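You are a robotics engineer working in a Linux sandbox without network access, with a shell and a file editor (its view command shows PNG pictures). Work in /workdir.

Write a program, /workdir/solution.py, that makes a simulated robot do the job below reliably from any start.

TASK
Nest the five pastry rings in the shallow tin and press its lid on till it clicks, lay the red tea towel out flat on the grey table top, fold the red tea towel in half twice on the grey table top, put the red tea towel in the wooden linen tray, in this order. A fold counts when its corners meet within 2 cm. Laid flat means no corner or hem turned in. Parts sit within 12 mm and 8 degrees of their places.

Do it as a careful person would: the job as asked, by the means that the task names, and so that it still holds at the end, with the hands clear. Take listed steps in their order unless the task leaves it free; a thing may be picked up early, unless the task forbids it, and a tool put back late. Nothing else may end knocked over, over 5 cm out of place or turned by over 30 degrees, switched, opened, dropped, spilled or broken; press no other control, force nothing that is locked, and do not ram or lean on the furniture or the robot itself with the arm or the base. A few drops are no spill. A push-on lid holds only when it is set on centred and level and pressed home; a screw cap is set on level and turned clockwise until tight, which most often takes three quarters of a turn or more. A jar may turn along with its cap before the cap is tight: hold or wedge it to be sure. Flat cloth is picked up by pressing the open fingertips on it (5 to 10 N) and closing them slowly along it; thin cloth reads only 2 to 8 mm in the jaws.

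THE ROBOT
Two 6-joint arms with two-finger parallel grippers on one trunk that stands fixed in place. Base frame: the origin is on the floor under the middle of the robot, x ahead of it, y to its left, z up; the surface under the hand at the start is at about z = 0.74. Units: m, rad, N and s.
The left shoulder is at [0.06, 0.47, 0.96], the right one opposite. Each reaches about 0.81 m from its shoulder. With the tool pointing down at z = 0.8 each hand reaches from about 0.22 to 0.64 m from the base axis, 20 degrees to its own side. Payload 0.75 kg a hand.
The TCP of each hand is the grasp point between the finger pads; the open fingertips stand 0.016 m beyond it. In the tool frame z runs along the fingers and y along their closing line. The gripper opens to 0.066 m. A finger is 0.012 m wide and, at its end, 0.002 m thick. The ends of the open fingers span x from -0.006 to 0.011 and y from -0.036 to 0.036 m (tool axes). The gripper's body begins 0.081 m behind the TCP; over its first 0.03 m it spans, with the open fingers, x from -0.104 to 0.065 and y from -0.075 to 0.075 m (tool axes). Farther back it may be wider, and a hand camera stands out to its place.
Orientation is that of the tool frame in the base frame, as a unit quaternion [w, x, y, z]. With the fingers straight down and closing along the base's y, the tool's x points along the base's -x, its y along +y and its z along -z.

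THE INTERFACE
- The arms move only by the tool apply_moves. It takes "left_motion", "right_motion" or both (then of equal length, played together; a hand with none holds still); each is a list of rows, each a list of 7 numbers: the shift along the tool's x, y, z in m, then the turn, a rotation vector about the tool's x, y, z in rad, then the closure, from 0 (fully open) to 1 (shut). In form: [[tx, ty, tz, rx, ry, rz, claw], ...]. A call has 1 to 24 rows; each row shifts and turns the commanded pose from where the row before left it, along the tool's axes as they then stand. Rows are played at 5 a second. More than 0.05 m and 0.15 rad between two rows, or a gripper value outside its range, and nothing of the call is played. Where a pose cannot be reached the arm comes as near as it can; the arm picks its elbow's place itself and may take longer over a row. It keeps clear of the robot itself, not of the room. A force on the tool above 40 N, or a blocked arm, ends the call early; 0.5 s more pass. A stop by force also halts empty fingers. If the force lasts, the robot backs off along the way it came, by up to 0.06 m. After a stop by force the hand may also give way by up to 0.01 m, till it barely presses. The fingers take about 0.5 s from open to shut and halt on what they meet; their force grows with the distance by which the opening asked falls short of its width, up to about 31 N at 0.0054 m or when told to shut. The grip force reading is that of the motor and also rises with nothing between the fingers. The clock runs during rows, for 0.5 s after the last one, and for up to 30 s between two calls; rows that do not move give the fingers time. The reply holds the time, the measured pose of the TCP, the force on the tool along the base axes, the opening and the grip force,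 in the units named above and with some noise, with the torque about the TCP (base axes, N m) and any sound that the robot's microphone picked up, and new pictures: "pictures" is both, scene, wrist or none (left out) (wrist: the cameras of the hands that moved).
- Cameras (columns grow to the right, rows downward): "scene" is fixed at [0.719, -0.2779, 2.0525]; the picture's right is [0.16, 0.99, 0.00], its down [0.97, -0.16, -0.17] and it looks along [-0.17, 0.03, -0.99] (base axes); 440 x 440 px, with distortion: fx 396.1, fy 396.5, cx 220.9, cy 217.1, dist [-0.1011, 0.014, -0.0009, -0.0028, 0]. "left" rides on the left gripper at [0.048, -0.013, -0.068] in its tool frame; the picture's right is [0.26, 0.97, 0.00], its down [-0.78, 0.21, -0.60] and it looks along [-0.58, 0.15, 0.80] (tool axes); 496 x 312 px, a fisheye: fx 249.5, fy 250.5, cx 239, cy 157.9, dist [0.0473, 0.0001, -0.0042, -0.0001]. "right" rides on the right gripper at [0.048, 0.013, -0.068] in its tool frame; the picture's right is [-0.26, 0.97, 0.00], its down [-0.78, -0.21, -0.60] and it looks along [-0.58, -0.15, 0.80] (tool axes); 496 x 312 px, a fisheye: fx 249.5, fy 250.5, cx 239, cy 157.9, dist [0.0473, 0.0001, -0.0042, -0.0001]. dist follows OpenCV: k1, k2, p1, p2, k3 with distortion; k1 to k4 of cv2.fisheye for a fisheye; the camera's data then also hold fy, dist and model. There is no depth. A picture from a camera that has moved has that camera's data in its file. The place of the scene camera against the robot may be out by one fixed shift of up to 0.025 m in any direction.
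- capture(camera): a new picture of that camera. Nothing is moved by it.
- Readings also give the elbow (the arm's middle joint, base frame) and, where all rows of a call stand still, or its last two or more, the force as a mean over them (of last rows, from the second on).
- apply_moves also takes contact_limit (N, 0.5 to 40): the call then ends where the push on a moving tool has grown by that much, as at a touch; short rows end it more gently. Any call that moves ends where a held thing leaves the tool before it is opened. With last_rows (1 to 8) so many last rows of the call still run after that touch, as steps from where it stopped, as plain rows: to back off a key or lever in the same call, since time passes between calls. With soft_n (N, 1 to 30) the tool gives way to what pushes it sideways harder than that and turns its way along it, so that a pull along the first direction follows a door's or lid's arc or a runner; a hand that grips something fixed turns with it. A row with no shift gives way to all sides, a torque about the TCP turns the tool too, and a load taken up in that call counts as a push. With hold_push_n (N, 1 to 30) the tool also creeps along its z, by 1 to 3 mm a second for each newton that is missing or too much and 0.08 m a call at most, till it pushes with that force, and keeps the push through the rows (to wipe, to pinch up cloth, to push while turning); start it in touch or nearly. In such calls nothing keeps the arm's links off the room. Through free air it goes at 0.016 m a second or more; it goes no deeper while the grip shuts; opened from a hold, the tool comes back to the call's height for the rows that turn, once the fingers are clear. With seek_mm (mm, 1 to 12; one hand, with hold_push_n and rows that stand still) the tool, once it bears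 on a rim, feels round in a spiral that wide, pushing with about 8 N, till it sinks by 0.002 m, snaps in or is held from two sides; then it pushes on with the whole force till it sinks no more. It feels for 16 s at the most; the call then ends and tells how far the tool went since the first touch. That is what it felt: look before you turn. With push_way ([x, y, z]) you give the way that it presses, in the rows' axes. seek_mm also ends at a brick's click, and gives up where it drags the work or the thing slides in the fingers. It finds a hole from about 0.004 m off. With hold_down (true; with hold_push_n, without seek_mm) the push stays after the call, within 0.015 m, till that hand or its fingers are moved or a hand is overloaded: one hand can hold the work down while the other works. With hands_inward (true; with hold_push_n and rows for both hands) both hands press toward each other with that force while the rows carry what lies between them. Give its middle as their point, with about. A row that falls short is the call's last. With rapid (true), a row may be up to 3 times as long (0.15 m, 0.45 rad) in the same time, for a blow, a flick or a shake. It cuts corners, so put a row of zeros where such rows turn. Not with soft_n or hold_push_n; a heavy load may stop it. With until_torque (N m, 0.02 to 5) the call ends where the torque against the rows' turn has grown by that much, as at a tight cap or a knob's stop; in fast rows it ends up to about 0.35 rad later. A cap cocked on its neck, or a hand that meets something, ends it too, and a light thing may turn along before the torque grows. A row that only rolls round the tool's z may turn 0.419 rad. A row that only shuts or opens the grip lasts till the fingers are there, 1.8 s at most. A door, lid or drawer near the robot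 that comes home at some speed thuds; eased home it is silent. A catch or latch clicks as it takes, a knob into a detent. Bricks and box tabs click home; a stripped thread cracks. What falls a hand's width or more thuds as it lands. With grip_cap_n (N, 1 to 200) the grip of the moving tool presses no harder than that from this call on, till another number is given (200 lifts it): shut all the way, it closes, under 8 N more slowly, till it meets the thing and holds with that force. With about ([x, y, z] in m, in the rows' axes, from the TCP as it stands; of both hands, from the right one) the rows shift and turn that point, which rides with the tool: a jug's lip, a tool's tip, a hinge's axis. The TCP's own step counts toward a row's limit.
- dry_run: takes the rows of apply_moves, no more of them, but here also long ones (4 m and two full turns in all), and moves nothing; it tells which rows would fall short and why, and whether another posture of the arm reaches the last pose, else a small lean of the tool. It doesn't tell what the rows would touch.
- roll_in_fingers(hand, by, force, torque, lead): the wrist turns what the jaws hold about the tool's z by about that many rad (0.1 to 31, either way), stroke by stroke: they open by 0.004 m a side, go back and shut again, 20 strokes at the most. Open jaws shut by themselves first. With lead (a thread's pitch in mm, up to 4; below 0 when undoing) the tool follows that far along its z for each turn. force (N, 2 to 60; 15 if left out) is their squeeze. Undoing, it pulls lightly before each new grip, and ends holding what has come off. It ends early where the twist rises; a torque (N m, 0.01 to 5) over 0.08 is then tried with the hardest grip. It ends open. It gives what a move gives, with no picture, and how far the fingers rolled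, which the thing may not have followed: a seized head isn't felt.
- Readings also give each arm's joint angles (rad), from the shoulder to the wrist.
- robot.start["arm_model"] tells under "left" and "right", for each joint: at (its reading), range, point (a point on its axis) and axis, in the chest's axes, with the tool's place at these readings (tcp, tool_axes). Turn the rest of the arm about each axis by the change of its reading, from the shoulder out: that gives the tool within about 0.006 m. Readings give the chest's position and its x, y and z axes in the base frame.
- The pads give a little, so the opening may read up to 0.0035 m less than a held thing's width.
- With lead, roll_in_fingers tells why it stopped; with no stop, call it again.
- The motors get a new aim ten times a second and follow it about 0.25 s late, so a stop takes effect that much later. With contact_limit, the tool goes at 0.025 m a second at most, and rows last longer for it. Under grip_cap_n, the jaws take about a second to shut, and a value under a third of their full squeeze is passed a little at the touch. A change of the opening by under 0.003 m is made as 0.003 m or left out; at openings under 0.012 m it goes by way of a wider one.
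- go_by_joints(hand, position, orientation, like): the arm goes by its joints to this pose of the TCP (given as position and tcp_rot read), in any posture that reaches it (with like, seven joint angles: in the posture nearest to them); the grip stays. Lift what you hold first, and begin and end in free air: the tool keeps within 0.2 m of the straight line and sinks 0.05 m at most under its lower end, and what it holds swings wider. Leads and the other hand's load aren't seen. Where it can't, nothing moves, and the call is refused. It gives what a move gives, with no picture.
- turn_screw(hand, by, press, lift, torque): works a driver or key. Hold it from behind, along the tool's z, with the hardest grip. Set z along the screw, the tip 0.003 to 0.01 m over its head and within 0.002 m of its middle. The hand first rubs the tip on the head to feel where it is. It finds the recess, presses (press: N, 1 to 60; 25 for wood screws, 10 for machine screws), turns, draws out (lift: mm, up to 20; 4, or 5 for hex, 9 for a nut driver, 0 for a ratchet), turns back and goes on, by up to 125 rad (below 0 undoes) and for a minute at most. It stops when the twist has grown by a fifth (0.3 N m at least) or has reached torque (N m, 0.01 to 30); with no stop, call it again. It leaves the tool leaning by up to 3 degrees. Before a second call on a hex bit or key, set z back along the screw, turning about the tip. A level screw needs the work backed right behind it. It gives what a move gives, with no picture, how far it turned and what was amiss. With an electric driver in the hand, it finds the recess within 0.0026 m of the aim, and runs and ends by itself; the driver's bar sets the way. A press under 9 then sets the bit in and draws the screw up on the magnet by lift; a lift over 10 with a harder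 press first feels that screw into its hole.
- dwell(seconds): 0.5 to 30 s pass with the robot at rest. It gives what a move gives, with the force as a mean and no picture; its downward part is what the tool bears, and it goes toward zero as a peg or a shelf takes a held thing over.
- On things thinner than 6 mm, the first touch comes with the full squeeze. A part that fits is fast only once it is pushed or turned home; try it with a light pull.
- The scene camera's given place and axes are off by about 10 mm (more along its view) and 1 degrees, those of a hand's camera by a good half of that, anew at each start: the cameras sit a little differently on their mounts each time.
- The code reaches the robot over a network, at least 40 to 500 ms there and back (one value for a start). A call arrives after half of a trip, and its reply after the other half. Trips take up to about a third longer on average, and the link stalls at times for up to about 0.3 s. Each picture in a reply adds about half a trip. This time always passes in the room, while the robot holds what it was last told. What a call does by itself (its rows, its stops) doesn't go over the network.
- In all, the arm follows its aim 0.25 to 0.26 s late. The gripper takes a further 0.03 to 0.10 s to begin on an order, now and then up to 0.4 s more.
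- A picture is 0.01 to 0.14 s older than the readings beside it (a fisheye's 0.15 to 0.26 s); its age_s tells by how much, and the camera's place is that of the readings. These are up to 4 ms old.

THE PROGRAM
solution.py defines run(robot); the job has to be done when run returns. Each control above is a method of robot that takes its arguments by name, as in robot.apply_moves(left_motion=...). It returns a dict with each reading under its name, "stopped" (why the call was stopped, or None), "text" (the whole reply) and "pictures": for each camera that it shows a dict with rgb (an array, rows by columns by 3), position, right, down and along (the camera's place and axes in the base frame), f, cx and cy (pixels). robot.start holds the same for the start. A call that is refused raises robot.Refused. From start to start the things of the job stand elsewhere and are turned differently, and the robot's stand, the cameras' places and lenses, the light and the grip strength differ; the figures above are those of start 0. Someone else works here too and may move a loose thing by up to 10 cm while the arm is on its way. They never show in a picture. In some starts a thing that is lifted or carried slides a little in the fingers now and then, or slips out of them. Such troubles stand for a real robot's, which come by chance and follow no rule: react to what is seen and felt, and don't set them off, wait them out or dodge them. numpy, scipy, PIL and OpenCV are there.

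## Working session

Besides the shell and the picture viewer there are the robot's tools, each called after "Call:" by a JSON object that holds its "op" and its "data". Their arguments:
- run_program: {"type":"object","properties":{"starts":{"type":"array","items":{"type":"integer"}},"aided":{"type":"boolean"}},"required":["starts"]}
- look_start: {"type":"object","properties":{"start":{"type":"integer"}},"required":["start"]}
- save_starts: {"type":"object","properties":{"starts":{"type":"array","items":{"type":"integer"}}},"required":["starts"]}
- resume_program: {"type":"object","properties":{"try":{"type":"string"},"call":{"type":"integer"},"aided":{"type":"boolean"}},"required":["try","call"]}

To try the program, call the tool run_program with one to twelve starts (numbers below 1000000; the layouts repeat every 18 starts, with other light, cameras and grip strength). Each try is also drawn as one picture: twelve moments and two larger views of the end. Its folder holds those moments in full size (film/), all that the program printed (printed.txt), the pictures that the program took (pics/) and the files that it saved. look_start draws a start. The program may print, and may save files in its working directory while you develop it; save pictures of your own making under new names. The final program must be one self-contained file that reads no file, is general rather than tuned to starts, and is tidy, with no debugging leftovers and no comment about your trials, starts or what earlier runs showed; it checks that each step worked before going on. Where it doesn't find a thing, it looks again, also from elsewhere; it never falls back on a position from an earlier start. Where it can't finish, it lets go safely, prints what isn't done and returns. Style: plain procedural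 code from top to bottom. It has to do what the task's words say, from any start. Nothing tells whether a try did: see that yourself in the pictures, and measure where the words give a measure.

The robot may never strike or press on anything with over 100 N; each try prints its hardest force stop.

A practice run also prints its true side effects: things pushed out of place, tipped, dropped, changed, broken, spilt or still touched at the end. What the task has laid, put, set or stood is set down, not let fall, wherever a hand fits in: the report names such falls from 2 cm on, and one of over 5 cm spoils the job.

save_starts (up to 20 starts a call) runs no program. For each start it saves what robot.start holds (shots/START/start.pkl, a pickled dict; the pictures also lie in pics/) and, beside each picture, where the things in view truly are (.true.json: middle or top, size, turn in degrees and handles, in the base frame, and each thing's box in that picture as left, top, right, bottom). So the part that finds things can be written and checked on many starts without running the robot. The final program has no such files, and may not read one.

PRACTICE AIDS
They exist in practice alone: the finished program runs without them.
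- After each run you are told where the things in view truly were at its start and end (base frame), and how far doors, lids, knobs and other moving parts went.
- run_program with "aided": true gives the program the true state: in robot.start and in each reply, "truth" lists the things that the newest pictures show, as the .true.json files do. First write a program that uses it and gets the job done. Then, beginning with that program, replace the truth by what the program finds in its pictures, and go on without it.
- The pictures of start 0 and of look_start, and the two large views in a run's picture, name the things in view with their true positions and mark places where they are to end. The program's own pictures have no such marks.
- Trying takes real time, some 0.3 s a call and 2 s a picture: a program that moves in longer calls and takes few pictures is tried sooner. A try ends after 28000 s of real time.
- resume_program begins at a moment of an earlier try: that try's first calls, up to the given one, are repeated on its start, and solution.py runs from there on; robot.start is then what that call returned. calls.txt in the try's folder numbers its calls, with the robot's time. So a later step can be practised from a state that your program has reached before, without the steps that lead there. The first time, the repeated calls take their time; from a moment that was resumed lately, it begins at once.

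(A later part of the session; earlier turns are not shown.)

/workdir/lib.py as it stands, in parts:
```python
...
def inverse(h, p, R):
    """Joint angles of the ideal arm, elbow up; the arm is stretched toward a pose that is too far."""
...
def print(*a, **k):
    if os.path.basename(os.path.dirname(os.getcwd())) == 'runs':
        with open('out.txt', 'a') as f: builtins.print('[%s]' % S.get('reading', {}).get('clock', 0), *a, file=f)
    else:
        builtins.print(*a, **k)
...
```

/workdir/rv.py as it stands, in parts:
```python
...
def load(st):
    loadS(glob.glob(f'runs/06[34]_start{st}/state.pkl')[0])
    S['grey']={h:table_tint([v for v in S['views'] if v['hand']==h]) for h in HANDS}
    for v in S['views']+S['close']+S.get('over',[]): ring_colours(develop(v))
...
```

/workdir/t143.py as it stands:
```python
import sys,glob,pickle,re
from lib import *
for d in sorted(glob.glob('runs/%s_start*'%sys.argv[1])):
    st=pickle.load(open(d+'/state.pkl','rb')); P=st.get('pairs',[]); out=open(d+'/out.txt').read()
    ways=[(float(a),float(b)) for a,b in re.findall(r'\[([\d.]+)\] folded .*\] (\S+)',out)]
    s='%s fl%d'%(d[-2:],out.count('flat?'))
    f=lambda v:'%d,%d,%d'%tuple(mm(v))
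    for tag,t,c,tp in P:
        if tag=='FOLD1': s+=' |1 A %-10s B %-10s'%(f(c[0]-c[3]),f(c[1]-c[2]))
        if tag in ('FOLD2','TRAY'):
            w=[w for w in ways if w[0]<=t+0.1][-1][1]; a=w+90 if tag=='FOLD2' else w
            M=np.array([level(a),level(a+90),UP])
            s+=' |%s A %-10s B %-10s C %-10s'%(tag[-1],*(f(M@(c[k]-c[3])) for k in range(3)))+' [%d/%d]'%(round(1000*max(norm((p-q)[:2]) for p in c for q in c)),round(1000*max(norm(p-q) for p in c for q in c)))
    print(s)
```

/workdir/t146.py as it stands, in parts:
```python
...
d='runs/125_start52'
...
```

```bash
cd /workdir && cat src/50_round.py
```

```text
# ---------------------------------------------------------------- seeing the rings, the tin and the lid

RINGS = {'red': 0.028, 'yellow': 0.024, 'green': 0.020, 'blue': 0.016, 'purple': 0.012}     # outer radii
RING_HEIGHT = 0.030
WALL = 0.002
SEEN, SURE = 0.33, 0.52     # scores of a fit
TUBES = {name: [(r - WALL, r, 0.0, RING_HEIGHT)] for name, r in RINGS.items()}     # radii and heights of the parts
TUBES['tin'] = [(0.0, 0.035, 0.0, 0.004), (0.030, 0.035, 0.004, 0.006), (0.030, 0.0306, 0.006, 0.0135)]
TUBES['lid'] = [(0.0, 0.034, 0.0, 0.031), (0.0, 0.0323, 0.031, 0.0335), (0.0, 0.0063, 0.0335, 0.0415),
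                (0.0, 0.011, 0.0415, 0.0523)]
EDGES = {name: [(r - 0.0003, 0.0), (r - WALL, 0.0), (r, RING_HEIGHT), (r - WALL, RING_HEIGHT)]
         for name, r in RINGS.items()}
EDGES['tin'] = [(0.035, 0.006), (0.0303, 0.0135), (0.030, 0.004)]
EDGES['lid'] = [(0.034, 0.0), (0.034, 0.031), (0.0323, 0.0335), (0.0063, 0.0335), (0.011, 0.0415), (0.0108, 0.0523)]
TINTS = {   # against the table's tint; the plain ones are table, wood, tub and other cloth
    'red': [(0.62, -0.25), (1.0, -0.15)], 'yellow': [(0.2, -0.7), (0.25, -1.3)],
    'green': [(-0.02, -0.45), (-0.22, -0.36), (-0.5, -0.7)],
    'blue': [(0.02, 0.18), (-0.12, 0.36), (-0.45, 0.52)], 'purple': [(0.33, 0.22), (0.6, 0.8)],
    'plain': [(0.0, 0.0), (0.12, -0.16), (0.24, -0.31), (0.35, -0.45), (-0.13, 0.11), (-0.27, 0.22), (-0.45, -0.02)]}


def ring_colours(view):
    """Add to a picture each pixel's likeness to each ring."""
    t = view['tint']
    away = {name: np.min([norm(t - np.float32(m)) for m in marks], axis=0) for name, marks in TINTS.items()}
    for name in RINGS:
        rival = np.min([d for other, d in away.items() if other != name], axis=0)
        view[name] = np.clip(0.5 + (rival - away[name]) / 0.3, 0, 1)
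    return view


def crosses(name, pose, eye, points, margin=0.0, until=1.0):
    """Whether the rays from the eye to the points (or so many times as far) pass through a round thing."""
    M = swing(UP, pose[1])
    o, d = (eye - pose[0]) @ M, (points - eye) @ M
    nearest = -(d[:, :2] @ o[:2]) / np.maximum(norm(d[:, :2]) ** 2, 1e-12)
    hit = np.zeros(len(points), bool)
    for inner, outer, low, high in TUBES[name]:
        t = (np.array([[low - margin], [high + margin]]) - o[2]) / (d[:, 2] + 1e-12)
        t0, t1 = np.maximum(t.min(0), 0), np.minimum(t.max(0), until)
        r0, r1, least = (norm(o[:2] + k[:, None] * d[:, :2]) for k in (t0, t1, np.clip(nearest, t0, t1)))
        hit |= (t0 < t1) & (least < outer + margin) & (np.maximum(r0, r1) > inner - margin)
    return hit


def outline(name, pose, eye, others):
    """The visible edges of a round thing: points, normals across the line of sight, and the side the thing is on."""
    foot, axis = pose
    M = swing(UP, axis)
    points, tangents = [], []
    for r, z in EDGES[name]:
        a = np.linspace(0, 2 * np.pi, int(20 + 1200 * r), endpoint=False)
        points.append(np.c_[r * np.cos(a), r * np.sin(a), z + 0 * a])
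        tangents.append(np.c_[-np.sin(a), np.cos(a), 0 * a])
    o = (eye - foot) @ M
    for _, r, low, high in TUBES[name]:
        if high - low > 0.011 and norm(o[:2]) > 1.2 * r:
            z = np.arange(low + 0.002, high - 0.001, 0.003)
            for a in np.arctan2(o[1], o[0]) + np.array([-1, 1]) * np.arccos(r / norm(o[:2])):
                points.append(np.c_[r * np.cos(a) + 0 * z, r * np.sin(a) + 0 * z, z])
                tangents.append(np.tile(UP, (len(z), 1)))
    points = foot + np.concatenate(points) @ M.T
    normals = unit(np.cross(points - eye, np.concatenate(tangents) @ M.T))
    side = crosses(name, pose, eye, points + 0.0005 * normals, until=9) * 1 \
        - crosses(name, pose, eye, points - 0.0005 * normals, until=9)
    seen = ~crosses(name, pose, eye, points, margin=-0.0003) & ((side != 0) | (name not in RINGS))
    for other, place in others.items():
        seen &= ~crosses(other, place, eye, points, margin=0.0004)
    return points[seen], normals[seen], side[seen]


def edge_profiles(name, view, points, normals, side, reach):
    """How much each offset along the normals (half pixels, up to reach) looks like an edge of this thing."""
    offsets = np.arange(-reach - 1.5, reach + 1.75, 0.5)
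    pixel = norm(points - view['place']) / view['f']
    uv = project(view, points[:, None] + (pixel[:, None] * normals)[:, None] * offsets[:, None])
    shade, free = sample(view['shade'], uv), sample(view['free'], uv)
    strength = norm(shade[:, 4:-2] - shade[:, 2:-4])
    strength = strength / (strength + 0.08)
    if name in RINGS:
        like = sample(view[name], uv)
        strength *= np.clip(side[:, None] * (like[:, 6:] - like[:, :-6]) * 2, 0, 1)
    return strength * (np.minimum(free[:, 6:], free[:, :-6]) > 0.99), offsets[3:-3], pixel, free[:, len(offsets) // 2] > 0.99


def fit_round(name, pose, views, reaches=(8, 5, 3, 2, 1.5), others=None, trust=None):
    """Lay the outline of a round thing on its edges in the pictures. Returns its foot and axis, and a score to 1.

    trust is the information matrix (shift, turn about the middle) with which the given pose is known."""
    half = TUBES[name][-1][3] / 2
    middle, axis = pose[0] + half * pose[1], pose[1]
    trust = np.diag([0.02] * 3 + [0.5] * 3) ** 2 if trust is None else trust
    prior = np.linalg.inv(trust)
    moved, score = np.zeros(6), 0.0
    for reach in reaches:
        slopes, misses, weights, scores = [], [], [], []
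        for view in views:
            points, normals, side = outline(name, (middle - half * axis, axis), view['place'], others or {})
            if len(points) < 5:
                continue
            strength, offsets, pixel, free = edge_profiles(name, view, points, normals, side, reach)
            liking = strength ** 2 * np.exp(-(offsets / reach) ** 2)
            peak = liking * (np.abs(offsets - offsets[liking.argmax(1)][:, None]) < 1.1) * liking
            slopes.append(np.c_[normals, np.cross(points - middle, normals)] / pixel[:, None])
            misses.append(peak @ offsets / (peak.sum(1) + 1e-12))
            weights.append(liking.max(1))
            scores.append(strength[free, len(offsets) // 2])
        if not slopes:
            break
        J, miss, weight = np.concatenate(slopes), np.concatenate(misses), np.concatenate(weights)
        step = np.zeros(6)
        for _ in range(4):
            w = 0.3 * weight / (1 + ((miss - J @ step) / (0.25 * reach + 0.2)) ** 2) / (0.1 * reach ** 2 + 0.2)
            step = np.linalg.solve(J.T @ (w[:, None] * J) + prior, J.T @ (w * miss) - prior @ moved)
        moved += step
        middle, axis = middle + step[:3], rot(step[3:]) @ axis
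        score = np.concatenate(scores).sum() / max(len(np.concatenate(scores)), 30)
    return (middle - half * axis, axis), score


def peaks(field, count, apart):
    """The places of the highest local tops of a field."""
    tops = np.argwhere((field == ndimage.maximum_filter(field, apart)) & (field > 0))
    return tops[np.argsort(-field[tuple(tops.T)])[:count]]


def ring_kernel(radius, step, width, sides):
    """A filter that answers to a circle of this radius against circles larger or smaller by each of sides."""
    g = np.arange(-int(0.05 / step), int(0.05 / step) + 1) * step
    bands = [np.exp(-((np.hypot(*np.meshgrid(g, g)) - radius - d) / width) ** 2) for d in (0, *sides)]
    bands = [band / band.sum() for band in bands]
    return (bands[0] - np.mean(bands[1:], axis=0)).astype(np.float32)


def hunches(name, views):
    """Places on the table where one of the pictures shows something like this thing."""
    step, found = 0.0015, []
    height = {'tin': 0.754, 'lid': 0.792}.get(name, 0.777)
    P = plane((0.12, -0.16), (0.80, 0.56), height, step)
    for view in views:
        uv = project(view, P)
        free = sample(view['free'], uv) * (norm(P - view['place']) < 0.48)
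        if name in RINGS:
            field, kernel = sample(view[name], uv), ring_kernel(RINGS[name] - 0.001, step, 0.003, (0.014,))
        elif name == 'lid':
            field = -sample(cv2.GaussianBlur(view['shade'].max(2), (0, 0), 1), uv)
            kernel = ring_kernel(0.004, step, 0.005, (0.014, 0.019))
        else:
            shade = cv2.GaussianBlur(sample(view['shade'], uv), (0, 0), 0.7)
            field = np.hypot(norm(np.gradient(shade, axis=0)), norm(np.gradient(shade, axis=1)))
            field, kernel = field / (field + 0.03), ring_kernel(0.033, step, 0.0035, (-0.014, 0.011))
        answer = cv2.filter2D(field * free, -1, kernel) * (cv2.filter2D(free, -1, np.abs(kernel)) > 1.85)
        answer[P[..., 0] < 0.18] = 0
        found += [(answer[i, j], P[i, j], view) for i, j in peaks(answer, 3, 15)]
    places = []
    for _, p, view in sorted(found, key=lambda f: -f[0]):
        if all(norm(p - other) > 0.012 for other in places):
            places.append(p)
    return places[:7]


def stances(name, place):
    """Poses in which a thing seen about here may rest: level, leaning on the board's edge, or on its side."""
    half = TUBES[name][-1][3] / 2
    poses = [(at_height(place, z), UP) for z in (0.741, 0.752)]
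    for way in range(0, 360, 90):
        axis = unit(UP + (0.16 if name == 'lid' else 0.36) * level(way))
        poses.append((at_height(place, 0.746 + half) - half * axis, axis))
    if name in RINGS:
        poses += [(at_height(place, 0.742 + RINGS[name]) - half * level(way), level(way)) for way in (0, 45, 90, 135)]
    return poses


def showing(views, point, count):
    """The pictures that show a point from nearest by."""
    good = [v for v in views if sample(v['free'], project(v, point)[None])[0] > 0.5]
    return sorted(good, key=lambda v: norm(v['place'] - point))[:count]


def best_stance(name, place, views, others):
    """The best fit of a thing seen about this place, whichever way it rests."""
    trust = np.diag([0.01] * 3 + [0.3] * 3) ** 2
    rough = [fit_round(name, pose, views, (10, 7, 5, 3), others, trust) for pose in stances(name, place)]
    fine = [fit_round(name, pose, views, (4, 3, 2, 1.5), others, trust) for pose, _ in sorted(rough, key=second)[-3:]]
    pose, score = max(fine, key=second)
    if pose[1][2] < 0:
        pose = (pose[0] + TUBES[name][-1][3] * pose[1], -pose[1])
    return pose, score * (0.73 < middle_of(name, pose)[2] < 0.83)


def second(pair):
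    return pair[1]


def search_round(name, views, others):
    """Poses at which the pictures show something like this thing, with their scores, the best first."""
    found = []
    for place in hunches(name, views):
        near = showing(views, place, 4)
        if near and (name in RINGS or all(norm((place - foot)[:2]) > 0.025 for foot, _ in others.values())):
            pose, score = best_stance(name, place, near, others)
            found.append((pose, score * (1.0 if len(near) > 1 else 0.8)))
            if found[-1][1] > SURE:
                break
    return sorted(found, key=second, reverse=True)


def middle_of(name, pose):
    return pose[0] + TUBES[name][-1][3] / 2 * pose[1]


def rim_scores(name, view, middles, axis):
    """How clearly the smooth rim of a ring, a thin band of its colour, shows round each of these points."""
    a = np.linspace(0, 2 * np.pi, 72, endpoint=False)
    spokes = np.c_[np.cos(a), np.sin(a), 0 * a] @ swing(UP, axis).T
    uv = [project(view, middles[:, None] + (RINGS[name] - WALL / 2 + d) * spokes) for d in (0, -0.0019, 0.0019)]
    band, inner, outer = (sample(view['shade'], u) for u in uv)
    free = np.min([sample(view['free'], u) for u in uv], axis=0) > 0.99
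    contrast = np.sqrt(np.maximum(((band - inner) * (band - outer)).sum(-1), 0))
    strength = sample(view[name], uv[0]) * contrast / (contrast + 0.15)
    return (strength * free).sum(1) / np.maximum(free.sum(1), 20)


def fit_rim(name, foot, view, reach):
    """The foot of a ring that stands level about here, found by its rim alone, and a score to 1."""
    for span, step in ((reach, 0.0007), (0.0008, 0.0002)):
        middles = plane(foot[:2] - span, foot[:2] + span, foot[2] + RING_HEIGHT, step).reshape(-1, 3)
        scores = rim_scores(name, view, middles, UP)
        foot = middles[scores.argmax()] - RING_HEIGHT * UP
    return foot, scores.max()
```

```bash
cd /workdir && cat src/60_nest.py
```

```text
# ---------------------------------------------------------------- nesting the rings and closing the tin

ARM = 'left'                # the arm on whose side they lie
PAD_X = 0.0035              # the middle of the finger pads in the tool's x
ABOVE_ALL = 0.835           # a height of the TCP at which the empty hand clears the things
CARRY = 0.803               # a height of its foot at which a carried thing clears the others
TIN_FLOOR = 0.004
LID_SEAT = 0.006            # where the lid's edge comes to rest on the tin
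KNOB = (0.047, 0.022)       # height and width
BODY = np.array([[x, y, z] for z, back, side in ((-0.081, -0.104, 0.075), (-0.06, 0.035, 0.03))
                 for x in np.linspace(back, 0.065, 5) for y in np.linspace(-side, side, 5)])
OVERVIEW = [(0.27, 0.29, 0, -20), (0.27, 0.17, -20, -20), (0.27, 0.05, -20, -20), (0.37, 0.11, -20, -20),
            (0.42, 0.17, -40, -20), (0.52, 0.17, -40, 0), (0.57, 0.23, 20, -10), (0.45, 0.30, 10, -15)]


def viewing(h, point, R, distance):
    """Where the TCP is when its camera sees this point well, just above the fingers."""
    return point - R @ (S['mount'][h][0] + distance * unit([-0.47, 0.1 * SIDE[h], 0.88]))


def held_pose(view=None):
    p, R = view['tool'] if view else tool(ARM)
    return p + R @ S['held'][1], R @ S['held'][2]


def picture(reply=None):
    """A picture from the working hand; what that hand holds is masked."""
    view = ring_colours(look(ARM, reply))
    view['with held'] = view['free'].copy()
    if S['held']:
        foot, axis = held_pose(view)
        a = np.linspace(0, 2 * np.pi, 32)
        for _, r, low, high in TUBES[S['held'][0]]:
            hull = [np.c_[(r + 0.001) * np.cos(a), (r + 0.001) * np.sin(a), z + 0 * a] for z in (low, high)]
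            cover(view, foot + np.concatenate(hull) @ swing(UP, axis).T, view['free'])
    return view


def safe_height():
    """How high the TCP has to be for the hand, and what it holds, to pass over the things."""
    if not S['held']:
        return ABOVE_ALL
    return max(ABOVE_ALL, CARRY + norm(S['held'][1]))


def fly_and_look(pose, **options):
    return picture(fly(ARM, pose, safe_height(), rest=2, pictures='wrist', **options))


def overview(shift=0.0):
    views = []
    for x, y, yaw, tilt in OVERVIEW:
        R = hand_axes(yaw + 400 * shift, tilt)
        views.append(fly_and_look((viewing(ARM, np.array([x + abs(shift) / 2, y + shift, 0.75]), R, 0.27), R)))
    return views


def others_than(*names):
    held = S['held'][:1] if S['held'] else ()
    return {name: pose for name, pose in S['things'].items() if name not in names + held}


def nested(name):
    if name not in S['things'] or 'tin' not in S['things'] or S['held'] and S['held'][0] == name:
        return False
    (foot, axis), (base, up) = S['things'][name], S['things']['tin']
    return (norm((foot - base)[:2]) < 0.011 and abs(foot[2] - base[2] - TIN_FLOOR) < 0.0045
            and degrees_between(axis, up) < (7 if name == 'red' else 20))


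def note(name, pose):
    """Keep where a thing is; the rings in the tin go along with it."""
    if name == 'tin' and name in S['things'] and norm(pose[0] - S['things'][name][0]) > 0.004:
        for ring in list(filter(nested, RINGS)):
            S['things'][ring] = (S['things'][ring][0] + pose[0] - S['things'][name][0], pose[1])
    S['things'][name] = pose


def candidates(name, views):
    """Poses at which these pictures may show a thing. A filled tin is known by its largest ring."""
    if name == 'tin' and nested('red'):
        return [(foot - TIN_FLOOR * axis, axis) for (foot, axis), _ in search_round('red', views, {})[:2]]
    return [pose for pose, score in search_round(name, views, others_than(name))[:3] if score > 0.7 * SEEN]


def close_look(point, yaw, distance=0.14, tilt=5):
    """A picture of a point from near by, with about this heading and tilt of the hand."""
    choices = []
    for turn in (0, -20, 20, -40, 40, -70, 70):
        for lean in range(-30, 46, 5):
            R = hand_axes(yaw + turn, lean)
            pose = raised((viewing(ARM, point, R, distance), R), safe_height())
            choices.append((abs(turn) / 40 + abs(lean - tilt) / 30, pose, []))
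    return fly_and_look(handiest(ARM, choices))


def confirm(name, pose):
    """Look from two sides, near by, whether a thing is about here, and keep where it is if so."""
    place = middle_of(name, pose)
    views = [close_look(place, heading(place - shoulder(ARM)) + turn) for turn in (40, -10)]
    shown = 'red' if name == 'tin' and nested('red') else name
    others = others_than(name, shown) if shown == name else {}
    pose, score = fit_round(shown, (pose[0] + TIN_FLOOR * UP * (shown != name), pose[1]), views,
                            (12, 8, 5, 4, 3, 2, 1.5), others)
    if score < SURE:
        pose, score = max((pose, score), best_stance(shown, middle_of(shown, pose), views, others), key=second)
    trace('confirm', shown, pose, score, views)
    if min(score - 0.05, fit_round(shown, pose, views[-1:], (1.5,), others)[1]) < SEEN:
        return False
    if shown != name:
        trust = np.diag([0.002, 0.002, 0.0005, 0.01, 0.01, 0.01]) ** 2
        ring, pose = pose, fit_round(name, (pose[0] - TIN_FLOOR * UP, UP), views, (4, 3, 2, 1.5), {shown: pose}, trust)[0]
        note(name, pose)
        note(shown, ring)
        trace('tin', name, pose, score, views)
    else:
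        note(name, pose)
    return True


def locate(name):
    """Find out exactly where a thing is; search the table for it if it is not where it was last seen."""
    if name in S['things'] and confirm(name, S['things'][name]):
        return
    for shift in (0.0, 0.05, -0.05):
        for pose in candidates(name, overview(shift)):
            if confirm(name, pose):
                return
    raise Trouble(f'the {name} part was not found')


def hindrance(name, width):
    """A cost, for a pose of the hand, that grows as the fingers or the gripper come near other things."""
    shape = np.r_[finger_points(width, 1), finger_points(width, -1), BODY]

    def cost(p, R):
        points = p + shape @ R.T
        ground = np.where(inside(S['board'], points) > -0.003, TABLE + BOARD[2], TABLE)
        rooms = [points[:, 2] - ground + 0.003, np.maximum(S['tub'].query(points[:, :2])[0], points[:, 2] - TUB_TOP)]
        for other, (foot, axis) in others_than(name).items():
            along = (points - foot) @ axis
            across = norm(points - foot - along[:, None] * axis)
            rooms.append(np.maximum(across - TUBES[other][0][1], along - TUBES[other][-1][3]))
        return 300 * max(0.0, 0.007 - np.min(rooms)) + 10 * np.mean(np.min(rooms, axis=0) < 0.003)
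    return cost


def holding(size):
    return size - 0.0055 < gap(ARM) < size + 0.004


def take(name, grips, size):
    """Grip a thing in the best of these ways (cost, pose) and lift it. True if it is in the hand."""
    foot, axis = S['things'][name]
    out, width = axis if axis[2] > 0.7 else UP, min(JAW, size + 0.015)
    p, R = handiest(ARM, [(cost, pose, [at_height(pose[0], 0.85)]) for cost, pose in grips], hindrance(name, width))
    print('take', name, 'hindrance', hindrance(name, width)(p, R), 'slack', slack(ARM, p, R), 'tilt', degrees_between(-R[:, 2], axis))
    fly(ARM, (p + 0.03 * out, R), ABOVE_ALL, claw=claw_for(width))
    settle(ARM, p + 0.014 * out, R, within=0.0012, tries=2)
    settle(ARM, p, R, within=0.0015, tries=2, speed=0.05)
    jaws({ARM: size + 0.002}, rows=1)
    jaws({ARM: 0.0}, rows=1)
    p, R = tool(ARM)
    S['held'] = (name, R.T @ (foot - p), R.T @ axis)
    travel({ARM: [(p + 0.012 * out, R), (at_height(p, max(safe_height(), p[2] + 0.02)), R)]}, speed=0.12)
    print('gap', gap(ARM), S['reading'][ARM + '_grip_force'])
    return still_held(size)


def still_held(size):
    """Whether the thing is still in the fingers; they are opened if it is not."""
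    if S['held'] and not holding(size):
        S['held'] = None
        jaws({ARM: JAW}, rows=1)
    return bool(S['held'])


def grip_tilt():
    """How far the fingers lean against the held thing's axis, in degrees."""
    return degrees_between(S['held'][2], -UP)


def top_grips(name, height, beyond):
    """Grips across a standing thing's axis at this height, the fingertips reaching so far past it."""
    foot, axis = S['things'][name]
    point, grips = foot + height * axis, []
    for turn in range(-105, 106, 15):
        for tilt in range(-30, 61, 5):
            R = swing(UP, axis) @ hand_axes(heading(point - shoulder(ARM)) + turn, tilt)
            grips.append((abs(turn) / 200 + abs(tilt) / 25, (point - R @ [PAD_X, 0, TIP - beyond], R)))
    return grips


def side_grips(name):
    """Grips across a lying ring, near its rim, from which the hand can tip it upright."""
    foot, axis = S['things'][name]
    point, grips = foot + (RING_HEIGHT - 0.008) * axis, []
    for roll in range(-20, 21, 5):
        for tilt in range(-35, 30, 5):
            R = rot(np.radians(roll) * axis) @ swing(level(heading(axis)), axis) @ hand_axes(heading(axis), tilt)
            grips.append((abs(roll) / 30 + (tilt + 35) / 20, (point - R @ [PAD_X, 0, TIP - 0.004], R)))
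    return grips


def measure_held(view, reaches=(10, 6, 4, 3, 2, 1.5)):
    """Find in a picture how the thing sits in the hand. True if it is seen there."""
    name, (p, R) = S['held'][0], view['tool']
    turned = block_diag(R, R)
    trust = turned @ np.diag([0.004, 0.002, 0.003, 0.04, 0.2, 0.1]) ** 2 @ turned.T
    (foot, axis), score = fit_round(name, held_pose(view), [dict(view, free=view['with held'])], reaches, trust=trust)
    trace('held', name, (foot, axis), score, [view], R.T @ (foot - p), R.T @ axis)
    if score > 0.9 * SEEN:
        S['held'] = (name, R.T @ (foot - p), R.T @ axis)
    return score > 0.9 * SEEN


def check_held(view):
    """Measure the held thing, and search wider for it if it has slid in the fingers."""
    return measure_held(view) or measure_held(view, (30, 22, 16, 10, 6, 4, 3, 2, 1.5))


def upright(foot, R):
    """The tool pose, with axes near R, at which the held thing stands level with its foot here."""
    R = swing(R @ S['held'][2], UP) @ R
    return foot - R @ S['held'][1], R


def placing_axes(foot):
    """The axes with which the hand best sets the held thing down here."""
    poses = {turn: upright(foot, hand_axes(heading(foot - shoulder(ARM)) + turn)) for turn in range(-120, 121, 10)}
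    choices = [(abs(turn) / 90, pose, [pose[0] + 0.06 * UP]) for turn, pose in poses.items()]
    return handiest(ARM, choices, hindrance(S['held'][0], gap(ARM) + 0.008))[1]


def let_go(width):
    """Open the fingers and lift them off the thing."""
    jaws({ARM: width}, rows=2)
    S['things'][S['held'][0]] = held_pose()
    S['held'] = None
    p, R = tool(ARM)
    move(ARM, p + 0.018 * UP, R, speed=0.08)
    return picture(move(ARM, p + 0.04 * UP, R, claw=0, rest=1, pictures='wrist'))


def set_aside():
    """Stand the held thing on a free part of the board, leaning as little as the gripper's body allows."""
    name, choices = S['held'][0], []
    radius = TUBES[name][0][1]
    check_held(picture())
    for spot in plane((0.28, 0.0), (0.5, 0.4), TABLE + BOARD[2], 0.02).reshape(-1, 3):
        room = min([norm((spot - foot)[:2]) - TUBES[other][0][1] for other, (foot, _) in others_than().items()])
        if min(inside(S['board'], spot), room) < radius + 0.012:
            continue
        for yaw in range(-180, 180, 20):
            R = upright(spot, hand_axes(yaw))[1]
            lean = max(0.0, degrees_between(-R[:, 2], UP) - 55)
            R = rot(np.radians(lean) * unit(np.cross(-R[:, 2], UP))) @ R
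            p = spot + (0.001 + radius * np.sin(np.radians(lean))) * UP - R @ S['held'][1]
            choices.append((-10 * min(room, 0.07), (p, R), [at_height(p, 0.85)]))
    p, R = handiest(ARM, choices, hindrance(name, gap(ARM) + 0.014))
    print('aside', p, 'tilt', degrees_between(-R[:, 2], UP), 'lean', degrees_between(R @ S['held'][2], UP), hindrance(name, gap(ARM) + 0.014)(p, R))
    fly(ARM, (p + 0.02 * UP, R), safe_height() + 0.02)
    settle(ARM, p + 0.006 * UP, R, tries=1, speed=0.06)
    settle(ARM, p, R, within=0.0015, tries=2, speed=0.04)
    let_go(gap(ARM) + 0.014)
    S['things'][name] = (at_height(S['things'][name][0], TABLE + BOARD[2]), UP)


def stand_up(name):
    """Set up a ring that lies on its side. One that has toppled off the board has its foot toward the board."""
    foot, axis = S['things'][name]
    depths = [inside(S['board'], foot + along * axis) for along in (0, RING_HEIGHT)]
    if depths[1] > depths[0]:
        S['things'][name] = (foot + RING_HEIGHT * axis, -axis)
    if take(name, side_grips(name), 2 * RINGS[name]):
        set_aside()


def seat_tin():
    """Draw the empty tin onto the board with a fingertip if it rests on the board's edge."""
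    for _ in range(3):
        foot, axis = S['things']['tin']
        depth = inside(S['board'], foot)
        print('tin depth', depth, 'tilt', degrees_between(axis, UP))
        if degrees_between(axis, UP) < 6 and (depth > 0.013 or foot[2] < TABLE + BOARD[2] / 2):
            return
        spots = [at_height(foot, TABLE + BOARD[2]) + far * level(way)
                 for far in np.arange(0.01, 0.037, 0.002) for way in range(0, 360, 10)]
        rooms = [min(norm((spot - place)[:2]) - TUBES[other][0][1] - 0.035
                     for other, (place, _) in others_than('tin').items()) for spot in spots]
        spot = spots[np.argmax([min(inside(S['board'], spot), 0.022) + 3 * min(room - 0.006, 0)
                                - 0.1 * norm(spot - foot) for spot, room in zip(spots, rooms)])]
        way, z = unit((spot - foot) * [1, 1, 0]), TABLE + BOARD[2] + TIN_FLOOR + 0.002
        start, end = at_height(foot + 0.018 * way, z), at_height(spot + 0.0245 * way, z)
        choices = [(abs(turn - 90) / 90, (start - R @ [PAD_X, 0, TIP], R), [])
                   for turn, R in ((turn, hand_axes(heading(way) + side * turn)) for turn in (60, 90, 120) for side in (-1, 1))]
        p, R = handiest(ARM, choices, hindrance('tin', 0.0))
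        fly(ARM, (p + 0.03 * UP, R), ABOVE_ALL, claw=1)
        settle(ARM, p, R, within=0.0015, tries=2, speed=0.04)
        move(ARM, p + end - start, R, speed=0.04)
        travel({ARM: [(p + end - start - 0.004 * way + 0.004 * UP, R), (at_height(p + end - start, ABOVE_ALL), R)]}, speed=0.1)
        jaws({ARM: JAW}, rows=1)
        S['things']['tin'] = (spot, UP)
        locate('tin')


def measure_target(name, view, reach):
    """Find the tin, or a ring in it, anew in this picture. True if it is there."""
    foot = S['things'][name][0]
    if name in ('tin', 'red'):
        trust = np.diag([0.004, 0.004, 0.0007, 0.01, 0.01, 0.01]) ** 2
        reaches = [r for r in (14, 9, 6, 4, 3, 2, 1.5) if r < 1500 * reach]
        (foot, _), score = fit_round(name, (foot, UP), [view], reaches, others_than(name, 'lid'), trust)
    else:
        foot, score = fit_rim(name, foot, view, reach)
        if score < SEEN:
            return measure_target('red', view, 0.003) and nested(name)
    trace('target', name, (foot, UP), score, [view])
    if score > SEEN:
        note(name, (foot, UP))
    return score > SEEN


def line_up(goal, R, size):
    """Bring the held thing's foot to this point, by sight. Returns the last picture."""
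    for _ in range(4):
        view = picture(settle(ARM, *upright(goal, R), tries=1, speed=0.07, rest=1, pictures='wrist'))
        if not holding(size) or not measure_held(view, (6, 4, 3, 2, 1.5)) or norm((held_pose()[0] - goal)[:2]) < 0.0012:
            break
    print('off', (held_pose()[0] - goal) * 1000)
    return view


def insert(name, target):
    """Lower the held ring into the tin or the next larger ring, and let it go."""
    size = 2 * RINGS[name]
    for _ in range(5):
        rim = S['things'][target][0] + TUBES[target][-1][3] * UP
        R = placing_axes(rim)
        view = fly_and_look(upright(rim + 0.025 * UP + 0.02 * unit(-R[:, 0] * [1, 1, 0]), R))
        if not still_held(size):
            return
        if not check_held(view) or degrees_between(R @ S['held'][2], UP) > 40:
            break
        if not measure_target(target, view, 0.01):
            locate('tin')
            continue
        rim = S['things'][target][0] + TUBES[target][-1][3] * UP
        view = line_up(rim + 0.005 * UP, R, size)
        if not still_held(size):
            return
        if norm((held_pose()[0] - rim)[:2]) > 0.003:
            continue
        floor = S['things']['tin'][0][2] + TIN_FLOOR
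        p, R = upright(at_height(rim, floor + 0.001), R)
        below = -np.min((np.r_[finger_points(size, 1), finger_points(size, -1)] @ R.T)[:, 2])
        p[2] = max(p[2], rim[2] + below + 0.004)
        settle(ARM, *upright(rim - 0.002 * UP, R), tries=1, speed=0.03)
        print('down', (held_pose()[0] - rim) * 1000, S['reading'][ARM + '_contact_force'])
        move(ARM, p, R, speed=0.04)
        print('down', (tool(ARM)[0] - p) * 1000, S['reading'][ARM + '_contact_force'])
        if tool(ARM)[0][2] < rim[2] + below + 0.002:
            settle(ARM, p, R, within=0.002, tries=2, speed=0.04)
        if tool(ARM)[0][2] < p[2] + 0.004:
            view = let_go(size + 0.008)
            S['things'][name] = (at_height(rim, floor), UP)
            if not measure_target(name, view, 0.005):
                locate('tin' if name != 'red' else name)
            return
    set_aside()


def nest_rings():
    order = ['tin', *RINGS]
    for _ in range(14):
        name = next((ring for ring in RINGS if not nested(ring)), None)
        if name is None:
            return
        locate(name)
        if S['things'][name][1][2] < 0.7:
            stand_up(name)
        elif not nested(name) and take(name, top_grips(name, RING_HEIGHT - 0.0045, 0.0045), 2 * RINGS[name]):
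            if grip_tilt() > 32:
                set_aside()
            else:
                insert(name, order[order.index(name) - 1])
    raise Trouble('the rings would not nest')


def press_lid(R):
    """Lower the held lid over the rings onto the tin and press it home. True if it snaps."""
    tin, ring = S['things']['tin'][0], S['things']['red'][0]
    line_up(at_height((tin + ring) / 2, ring[2] + RING_HEIGHT + 0.005), R, KNOB[1])
    if not still_held(KNOB[1]):
        return False
    settle(ARM, *upright(at_height((tin + ring) / 2, ring[2] + RING_HEIGHT - 0.004), R), tries=1, speed=0.03)
    settle(ARM, *upright(tin + 0.017 * UP, R), tries=2, speed=0.03)
    S['heard'] = ''
    for z in np.arange(0.011, -0.03, -0.003):
        snapped = 'snap' in S['heard']
        move(ARM, *upright(tin + z * UP, R), speed=0.03)
        print('press', (held_pose()[0] - tin) * 1000, S['reading'][ARM + '_contact_force'], S['heard'])
        pushing = S['reading'][ARM + '_contact_force'][2]
        if snapped or ARM in S['adrift'] or pushing > (30 if held_pose()[0][2] < tin[2] + 0.012 else 14):
            break
    move(ARM, *tool(ARM), speed=0.05)
    return 'snap' in S['heard']


def close_tin():
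    for _ in range(7):
        if not S['held']:
            locate('tin')
            locate('lid')
            if S['things']['lid'][1][2] < 0.7 or not take('lid', top_grips('lid', KNOB[0], 0.005), KNOB[1]):
                continue
            if grip_tilt() > 43:
                set_aside()
                continue
        tin = S['things']['tin'][0]
        R = placing_axes(tin)
        ahead = unit(-R[:, 0] * [1, 1, 0])
        view = fly_and_look(upright(at_height(tin, CARRY) - 0.07 * R[:, 1] - 0.015 * ahead, R))
        if not still_held(KNOB[1]):
            continue
        check_held(view)
        if not measure_target('red', view, 0.008):
            locate('tin')
            continue
        if not measure_target('tin', view, 0.003):
            note('tin', (S['things']['red'][0] - TIN_FLOOR * UP, UP))
        fly(ARM, upright(at_height(S['things']['tin'][0], CARRY), R), safe_height())
        if press_lid(R):
            let_go(KNOB[1] + 0.015)
            return
    raise Trouble('the lid would not snap on')


def level_frame(views):
    """Tip the arms' frame about the shoulders until the things on the board stand at the board's height."""
    feet = np.array([foot for foot, axis in S['things'].values() if axis[2] > 0.99 and inside(S['board'], foot) > 0.005])
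    if len(feet):
        ahead = feet[:, 0] - shoulder(ARM)[0]
        turn = np.array([0.0, np.clip(np.median((feet[:, 2] - TABLE - BOARD[2]) / ahead), -0.03, 0.03), 0.0])
        print('level', turn)
        for h in HANDS:
            S['errors'][h][15:18] += turn
        for name, (foot, axis) in S['things'].items():
            S['things'][name] = (shoulder(ARM) + rot(turn) @ (foot - shoulder(ARM)), rot(turn) @ axis)
        for view in views:
            place_view(view)


def take_stock(survey_views):
    """Find the board, the tub and, roughly, the rings, the tin and the lid."""
    views = [ring_colours(view) for view in survey_views if view['hand'] == ARM]
    for shift in (0.0, 0.05, -0.05):
        views += overview(shift)
        S['board'] = find_slab(BOARD, views, (0.1, -0.1), (0.7, 0.5))
        if S['board']:
            break
    else:
        raise Trouble('the pastry board was not found')
    for name in (*RINGS, 'tin', 'lid'):
        for pose in candidates(name, views)[:1]:
            S['things'][name] = pose
    level_frame(views + survey_views)
    S['board'] = find_slab(BOARD, views, (0.1, -0.1), (0.7, 0.5)) or S['board']
    S['tub'] = find_tub(views)
    for name, pose in S['things'].items(): trace('found', name, pose, 0, [])
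```

```bash
cd /workdir && python3 t143.py 124; python3 t143.py 125; cat t140.py; cat pt.py; cat pc.py; cat tl.py
```

```text
36 fl1 |1 A 2,-13,14   B -4,1,14    |2 A -6,-7,4    B 4,-7,9     C -7,5,11    [17/17] |Y A -3,-9,5    B -2,-13,8   C -16,3,11   [21/22]
37 fl1 |1 A -18,-8,14  B -14,13,14  |2 A -1,14,5    B 7,11,7     C -2,14,10   [15/18] |Y A -5,9,2     B -1,2,2     C -20,-13,1  [27/27]
38 fl3 |1 A -9,-7,17   B -5,5,5    
40 fl1 |1 A 17,-11,12  B -15,8,4    |2 A -7,-20,1   B -4,-10,2   C -7,-11,18  [21/22] |Y A 5,-20,2    B 5,-17,6    C -9,-34,12  [35/37]
41 fl1 |1 A 1,-1,8     B -17,19,19  |2 A 0,-3,4     B 5,-2,6     C 0,7,13     [10/15] |Y A -4,1,5     B -7,9,5     C -13,11,8   [17/19]
43 fl1 |1 A 6,-3,4     B -1,7,2     |2 A -1,-9,3    B -1,-4,7    C -7,-2,17   [10/19] |Y A -6,-10,3   B -10,-9,10  C -27,-7,13  [28/31]
44 fl1 |1 A 9,-10,12   B -3,12,10   |2 A -9,-14,1   B -8,-12,2   C -9,-9,13   [16/18] |Y A -1,-19,1   B 1,-23,9    C -13,-28,13 [30/33]
45 fl1 |1 A -12,-5,15  B -8,24,13   |2 A 4,6,5      B 16,-5,0    C 12,18,8    [23/24] |Y A -3,13,2    B 14,-6,0    C 10,3,5     [25/26]
46 fl2 |1 A 6,-6,1     B -6,8,19    |2 A -7,-8,0    B 2,-8,5     C -9,12,8    [23/23]
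47 fl1 |1 A -14,-25,18 B -3,1,5     |2 A -6,-9,0    B 22,-13,6   C -2,-8,20   [28/29] |Y A -5,-16,3   B 18,-6,31   C -7,-9,9    [25/38]
48 fl1 |1 A -5,-5,13   B -12,8,9    |2 A -2,0,7     B 5,7,9      C 0,6,12     [9/13] |Y A -6,-2,4    B -3,1,11    C -12,-3,9   [12/15]
51 fl1 |1 A -2,-8,16   B -1,8,8     |2 A -3,-4,1    B 7,-5,8     C 5,1,8      [11/13] |Y A -3,-5,1    B 14,-5,6    C 6,-13,5    [18/18]
36 fl5
38 fl1 |1 A -11,0,18   B 7,15,15    |2 A 7,2,1      B 9,-5,10    C 9,12,6     [17/17] |Y A -4,8,2     B -7,-2,8    C -20,14,6   [24/25]
39 fl2 |1 A -12,-11,18 B -3,11,10   |2 A 2,3,5      B 6,4,8      C 8,8,7      [11/13]
41 fl1 |1 A -8,-1,12   B -6,13,9    |2 A 3,6,6      B 1,3,13     C 4,13,10    [13/17] |Y A -1,4,6     B 1,4,14     C -12,4,9    [13/16]
43 fl1 |1 A -3,9,0     B -7,24,2    |2 A 27,-3,0    B 20,-5,8    C -166,129,7 [235/235] |Y A 20,-23,10  B 2,-27,19   C -223,152,-5 [299/299]
44 fl1 |1 A -9,4,5     B -14,26,15  |2 A 7,8,3      B 11,11,3    C 17,17,6    [24/25] |Y A 6,5,1      B 6,1,1      C 11,2,2     [11/11]
45 fl1 |1 A -12,1,13   B 0,11,13    |2 A 6,5,4      B 10,-3,9    C 6,15,10    [18/19] |Y A 6,4,4      B 8,-1,7     C -9,8,10    [19/20]
46 fl1 |1 A -15,0,2    B -4,20,-2   |2 A 10,12,0    B -1,3,9     C 3,15,6     [16/17] |Y A -4,13,2    B -15,-8,7   C -19,0,5    [23/24]
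47 fl1 |1 A -5,0,11    B -3,17,20   |2 A 4,2,2      B 0,-8,2     C 4,15,6     [24/24] |Y A -4,3,4     B -12,-11,2  C -16,-1,6   [16/17]
48 fl1 |1 A -10,2,14   B 3,11,15    |2 A 6,5,3      B 12,-1,7    C 7,28,8     [30/30] |Y A 8,5,1      B 14,-1,4    C -4,8,10    [20/21]
51 fl4 |1 A 2,-11,18   B -9,20,2   
52 fl5
import sys,glob,pickle,re
from lib import *
# layers relative to D, in the quarter's frame (ahead = away from the spine, left = toward the crease)
for d in sorted(glob.glob('runs/%s_start*'%sys.argv[1])):
    st=pickle.load(open(d+'/state.pkl','rb')); P=st.get('pairs',[]); out=open(d+'/out.txt').read()
    ways=[(float(a),float(b)) for a,b in re.findall(r'\[([\d.]+)\] folded .*\] (\S+)',out)]
    t2=[p[1] for p in P if p[0]=='FOLD2']
    if not t2: continue
    print(d[5:])
    for tag,t,c,tp in P:
        if tag in sys.argv[2].split(',') and t>t2[0]-15:
            w=[w for w in ways if w[0]<=t+0.1][-1][1]
            a=w+90 if t<=t2[0] else w
            M=np.array([level(a),level(a+90),UP])
            print('  %-8s'%tag,'A %-15s B %-15s C %-15s'%tuple(mm(M@(c[k]-c[3])) for k in range(3)),'xy',round(1000*max(norm((p-q)[:2]) for p in c for q in c)),'D',mm(c[3]),'tip',mm(tp['right']))
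import sys,glob,pickle
from viz import *
# pt.py cols scale 'tag[:hand],tag..' RUN...   (turned upright, last of each tag and hand)
cols=int(sys.argv[1]); sc=float(sys.argv[2]); ims=[]
for r in sys.argv[4:]:
  for d in sorted(glob.glob('runs/%s*'%r)):
    P=pickle.load(open(d+'/state.pkl','rb'))['pics']
    for t in sys.argv[3].split(','):
        tag,_,hand=t.partition(':'); m=[p for p in P if p.get('tag')==tag and p['hand'].startswith(hand)]
        im=m[-1]['rgb'][:312,:,::-1] if m else np.zeros((312,496,3),np.uint8)
        ims.append(text(cv2.resize(np.ascontiguousarray(im[::-1,::-1]),None,fx=sc,fy=sc,interpolation=cv2.INTER_AREA if sc<1 else cv2.INTER_CUBIC),'%s %s'%(d[5:].replace('_start','/'),t)))
grid(ims,cols)
import sys,glob,pickle
from lib import *
from viz import *
# pc.py cols size 'tag:hand:corner,..' RUN... : rectified crops round a true corner, with the true corners marked
cols=int(sys.argv[1]); size=float(sys.argv[2]); ims=[]; step=size*2/330
for r in sys.argv[4:]:
  for d in sorted(glob.glob('runs/%s*'%r)):
    st=pickle.load(open(d+'/state.pkl','rb')); P=st['pics']
    for t in sys.argv[3].split(','):
        tag,hand,k=t.split(':'); m=[p for p in P if p.get('tag')==tag and p['hand'].startswith(hand)]
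        if not m: ims.append(np.zeros((330,330,3),np.uint8)); continue
        v=m[-1]; pr=min(st['pairs'],key=lambda q:abs(q[1]-v['clock'])); c=pr[2]; o=c['ABCD'.index(k)]; mid=o+0.55*size*unit(at_height(c.mean(0)-o,0)+1e-9)*(norm(c.mean(0)-o)>0.05)
        G=plane(mid-size,mid+size-1e-9,0.745,step)[:330,:330]; im=np.ascontiguousarray(sample(v['rgb'],project(v,G))[::-1,::-1,::-1])
        for n,q in zip('ABCD',c):
            q=on_plane(v,project(v,q),0.745); px=tuple(int(x) for x in (329-((q[:2]-G[0,0,:2])/step))[::-1])
            cv2.circle(im,px,2,(255,255,0),-1); cv2.putText(im,n,(px[0]+3,px[1]-3),0,0.4,(255,255,0),1)
        ims.append(text(im,'%s %s'%(d[5:].replace('_start','/'),t)))
grid(ims,cols)
import pickle,sys
from lib import *
d='runs/'+sys.argv[1]; a,b=float(sys.argv[2]),float(sys.argv[3]); hs=[h for h in HANDS if len(sys.argv)<5 or h[0] in sys.argv[4]]
st=pickle.load(open(d+'/state.pkl','rb')); log=pickle.load(open(d+'/log.pkl','rb')); S.update(st); S['reading']={}
for l in log:
    S['reading'].update(l['r']); t=S['reading'].get('clock',0)
    if l['control']!='capture' and a<t<b: print(t,' '.join('%s tip %s lead %s z %s F %s gap %.1f |'%(h[0],mm(tips(h)),mm(l['cmd'][h][0]-read_pose(h)[0]),tool(h)[1][:,2].round(2).tolist(),np.round(S['reading'][h+'_contact_force']).astype(int).tolist(),1000*gap(h)) for h in hs),(l['r'].get('stopped') or '')[:60],[k[:20] for k in l['r'] if 'reach' in k] or '')
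```

```bash
cd /workdir && cat t146.py; cat t145.py; python3 - <<'E'
import pickle,glob
from lib import *
for n in (52,51,48,47,46,45):
    c=pickle.load(open('cal/%d.pkl'%n,'rb')); print(n,np.round(c['errors']['right'],3))
log=pickle.load(open('runs/125_start52/log.pkl','rb'))
k=0
for l in log:
    r=l['r']
    if 'right' in r.get('pictures',{}) and r['clock']<75:
        print(r['clock'],l['control'],r['pictures']['right'].get('age_s'),r['right_joint angles'],inverse('right',*l['cmd']['right']).round(3))
E
```

```text
import pickle,sys
from lib import *
from viz import *
d='runs/125_start52'
st=pickle.load(open(d+'/state.pkl','rb')); log=pickle.load(open(d+'/log.pkl','rb')); S.update(st); S['reading']={}
ims=[]
for l in log:
    S['reading'].update(l['r']); t=S['reading'].get('clock',0)
    if 143<t<155 and 'right' in (l['r'].get('pictures') or {}):
        v=look('right',l['r']); im=np.ascontiguousarray(v['rgb'][:,:,::-1])
        for T in l['r'].get('truth',[]):
            if 'box' in T and T['name'] in ('red tea towel','wooden linen tray','wooden coaster'):
                b=[int(x) for x in T['box']]; cv2.rectangle(im,tuple(b[:2]),tuple(b[2:]),(0,255,0),1)
            if T['name']=='red tea towel':
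                for q in T['own_corners']: cv2.circle(im,tuple(int(x) for x in project(v,np.array(q))),3,(255,255,0),-1)
        ims.append(im); print({k:v[k] for k in ('f','cx','cy','dist')})
grid(ims,4)
import pickle,sys
from lib import *
from viz import *
d='runs/125_start52'
st=pickle.load(open(d+'/state.pkl','rb')); log=pickle.load(open(d+'/log.pkl','rb')); S.update(st); S['reading']={}
ims=[]
for l in log:
    S['reading'].update(l['r']); t=S['reading'].get('clock',0)
    if 143<t<155 and 'right' in (l['r'].get('pictures') or {}):
        v=look('right',l['r']); print(t,l['control'],{k:v[k] for k in v if 'age' in k},v['place'].round(3),np.round(v['position'],3),S['reading']['right_joint angles'])
        G=plane((0.16,-0.45),(0.84,0.12),0.743,0.002); im=np.ascontiguousarray(sample(v['rgb'],project(v,G))[::-1,::-1,::-1])
        for q in ((0.222,0.028),(0.239,-0.32),(0.726,-0.323),(0.733,0.026)):
            cv2.circle(im,(int((0.12-q[1])/0.002),int((0.84-q[0])/0.002)),3,(255,255,0),-1)
        ims.append(im)
grid(ims,4)
52 [ 0.006  0.005 -0.004  0.016 -0.047  0.036 -0.002  0.002  0.005 -0.007 -0.009  0.004  0.    -0.     0.001  0.001 -0.002  0.     0.     0.001  0.001  0.002  0.001  0.   ]
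51 [-0.008 -0.001  0.003 -0.007  0.01  -0.053  0.004 -0.002 -0.008 -0.001 -0.001 -0.005 -0.    -0.     0.001  0.001  0.    -0.     0.     0.001  0.001  0.001  0.001 -0.   ]
48 [ 0.014  0.009 -0.003 -0.018 -0.024 -0.081  0.001 -0.003  0.002  0.001 -0.    -0.008 -0.     0.001  0.001  0.001 -0.001  0.     0.     0.001  0.     0.001  0.     0.   ]
47 [-0.004  0.01  -0.006  0.    -0.028 -0.074 -0.001  0.    -0.006 -0.005 -0.006 -0.008 -0.    -0.001  0.001  0.002 -0.003 -0.     0.     0.     0.     0.001  0.001  0.   ]
46 [ 0.03  -0.003 -0.006 -0.085  0.002 -0.104  0.004  0.001 -0.008 -0.002 -0.001 -0.012 -0.     0.    -0.001 -0.003  0.003  0.     0.     0.    -0.    -0.001 -0.001 -0.   ]
45 [-0.009  0.004 -0.001  0.043 -0.009 -0.023  0.005  0.005 -0.011 -0.002 -0.004 -0.003  0.    -0.     0.001  0.003  0.001 -0.    -0.    -0.    -0.     0.    -0.     0.001]
8.0 apply_moves 0.195 [-0.208, 0.351, 0.0, 1.436, -0.091, 1.857, -0.246] [-0.212  0.343  1.436 -0.11   1.863 -0.244]
10.6 apply_moves 0.19 [0.147, 0.55, 0.0, 1.079, -0.003, 1.923, -0.063] [ 0.154  0.548  1.069 -0.018  1.928 -0.051]
13.2 apply_moves 0.198 [0.384, 0.084, 0.0, 1.78, 0.091, 1.744, 0.169] [0.394 0.077 1.781 0.082 1.746 0.182]
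26.4 apply_moves 0.18 [-0.211, 0.33, 0.0, 1.442, -0.091, 1.848, -0.244] [-0.2    0.314  1.416 -0.11   1.863 -0.232]
29.0 apply_moves 0.181 [0.147, 0.55, 0.0, 1.082, -0.003, 1.922, -0.059] [ 0.154  0.548  1.069 -0.018  1.928 -0.051]
31.6 apply_moves 0.18 [0.384, 0.094, 0.0, 1.778, 0.093, 1.738, 0.166] [0.394 0.077 1.781 0.082 1.746 0.182]
35.8 apply_moves 0.195 [0.916, 0.846, 0.0, 0.648, 0.307, 2.012, 0.787] [0.922 0.836 0.673 0.304 1.999 0.787]
38.8 apply_moves 0.189 [0.726, 0.791, 0.0, 0.833, -0.049, 1.395, 0.176] [ 0.72   0.759  0.845 -0.058  1.389  0.171]
41.3 apply_moves 0.178 [0.429, 1.005, 0.0, 0.367, 0.023, 1.92, 0.234] [0.425 0.96  0.42  0.013 1.9   0.238]
44.1 apply_moves 0.186 [0.614, 0.419, 0.0, 1.41, 0.244, 1.726, 0.567] [0.619 0.403 1.396 0.24  1.731 0.574]
46.6 apply_moves 0.198 [0.567, 0.649, 0.0, 1.382, 0.222, 1.532, 0.469] [0.56  0.647 1.386 0.209 1.525 0.466]
```

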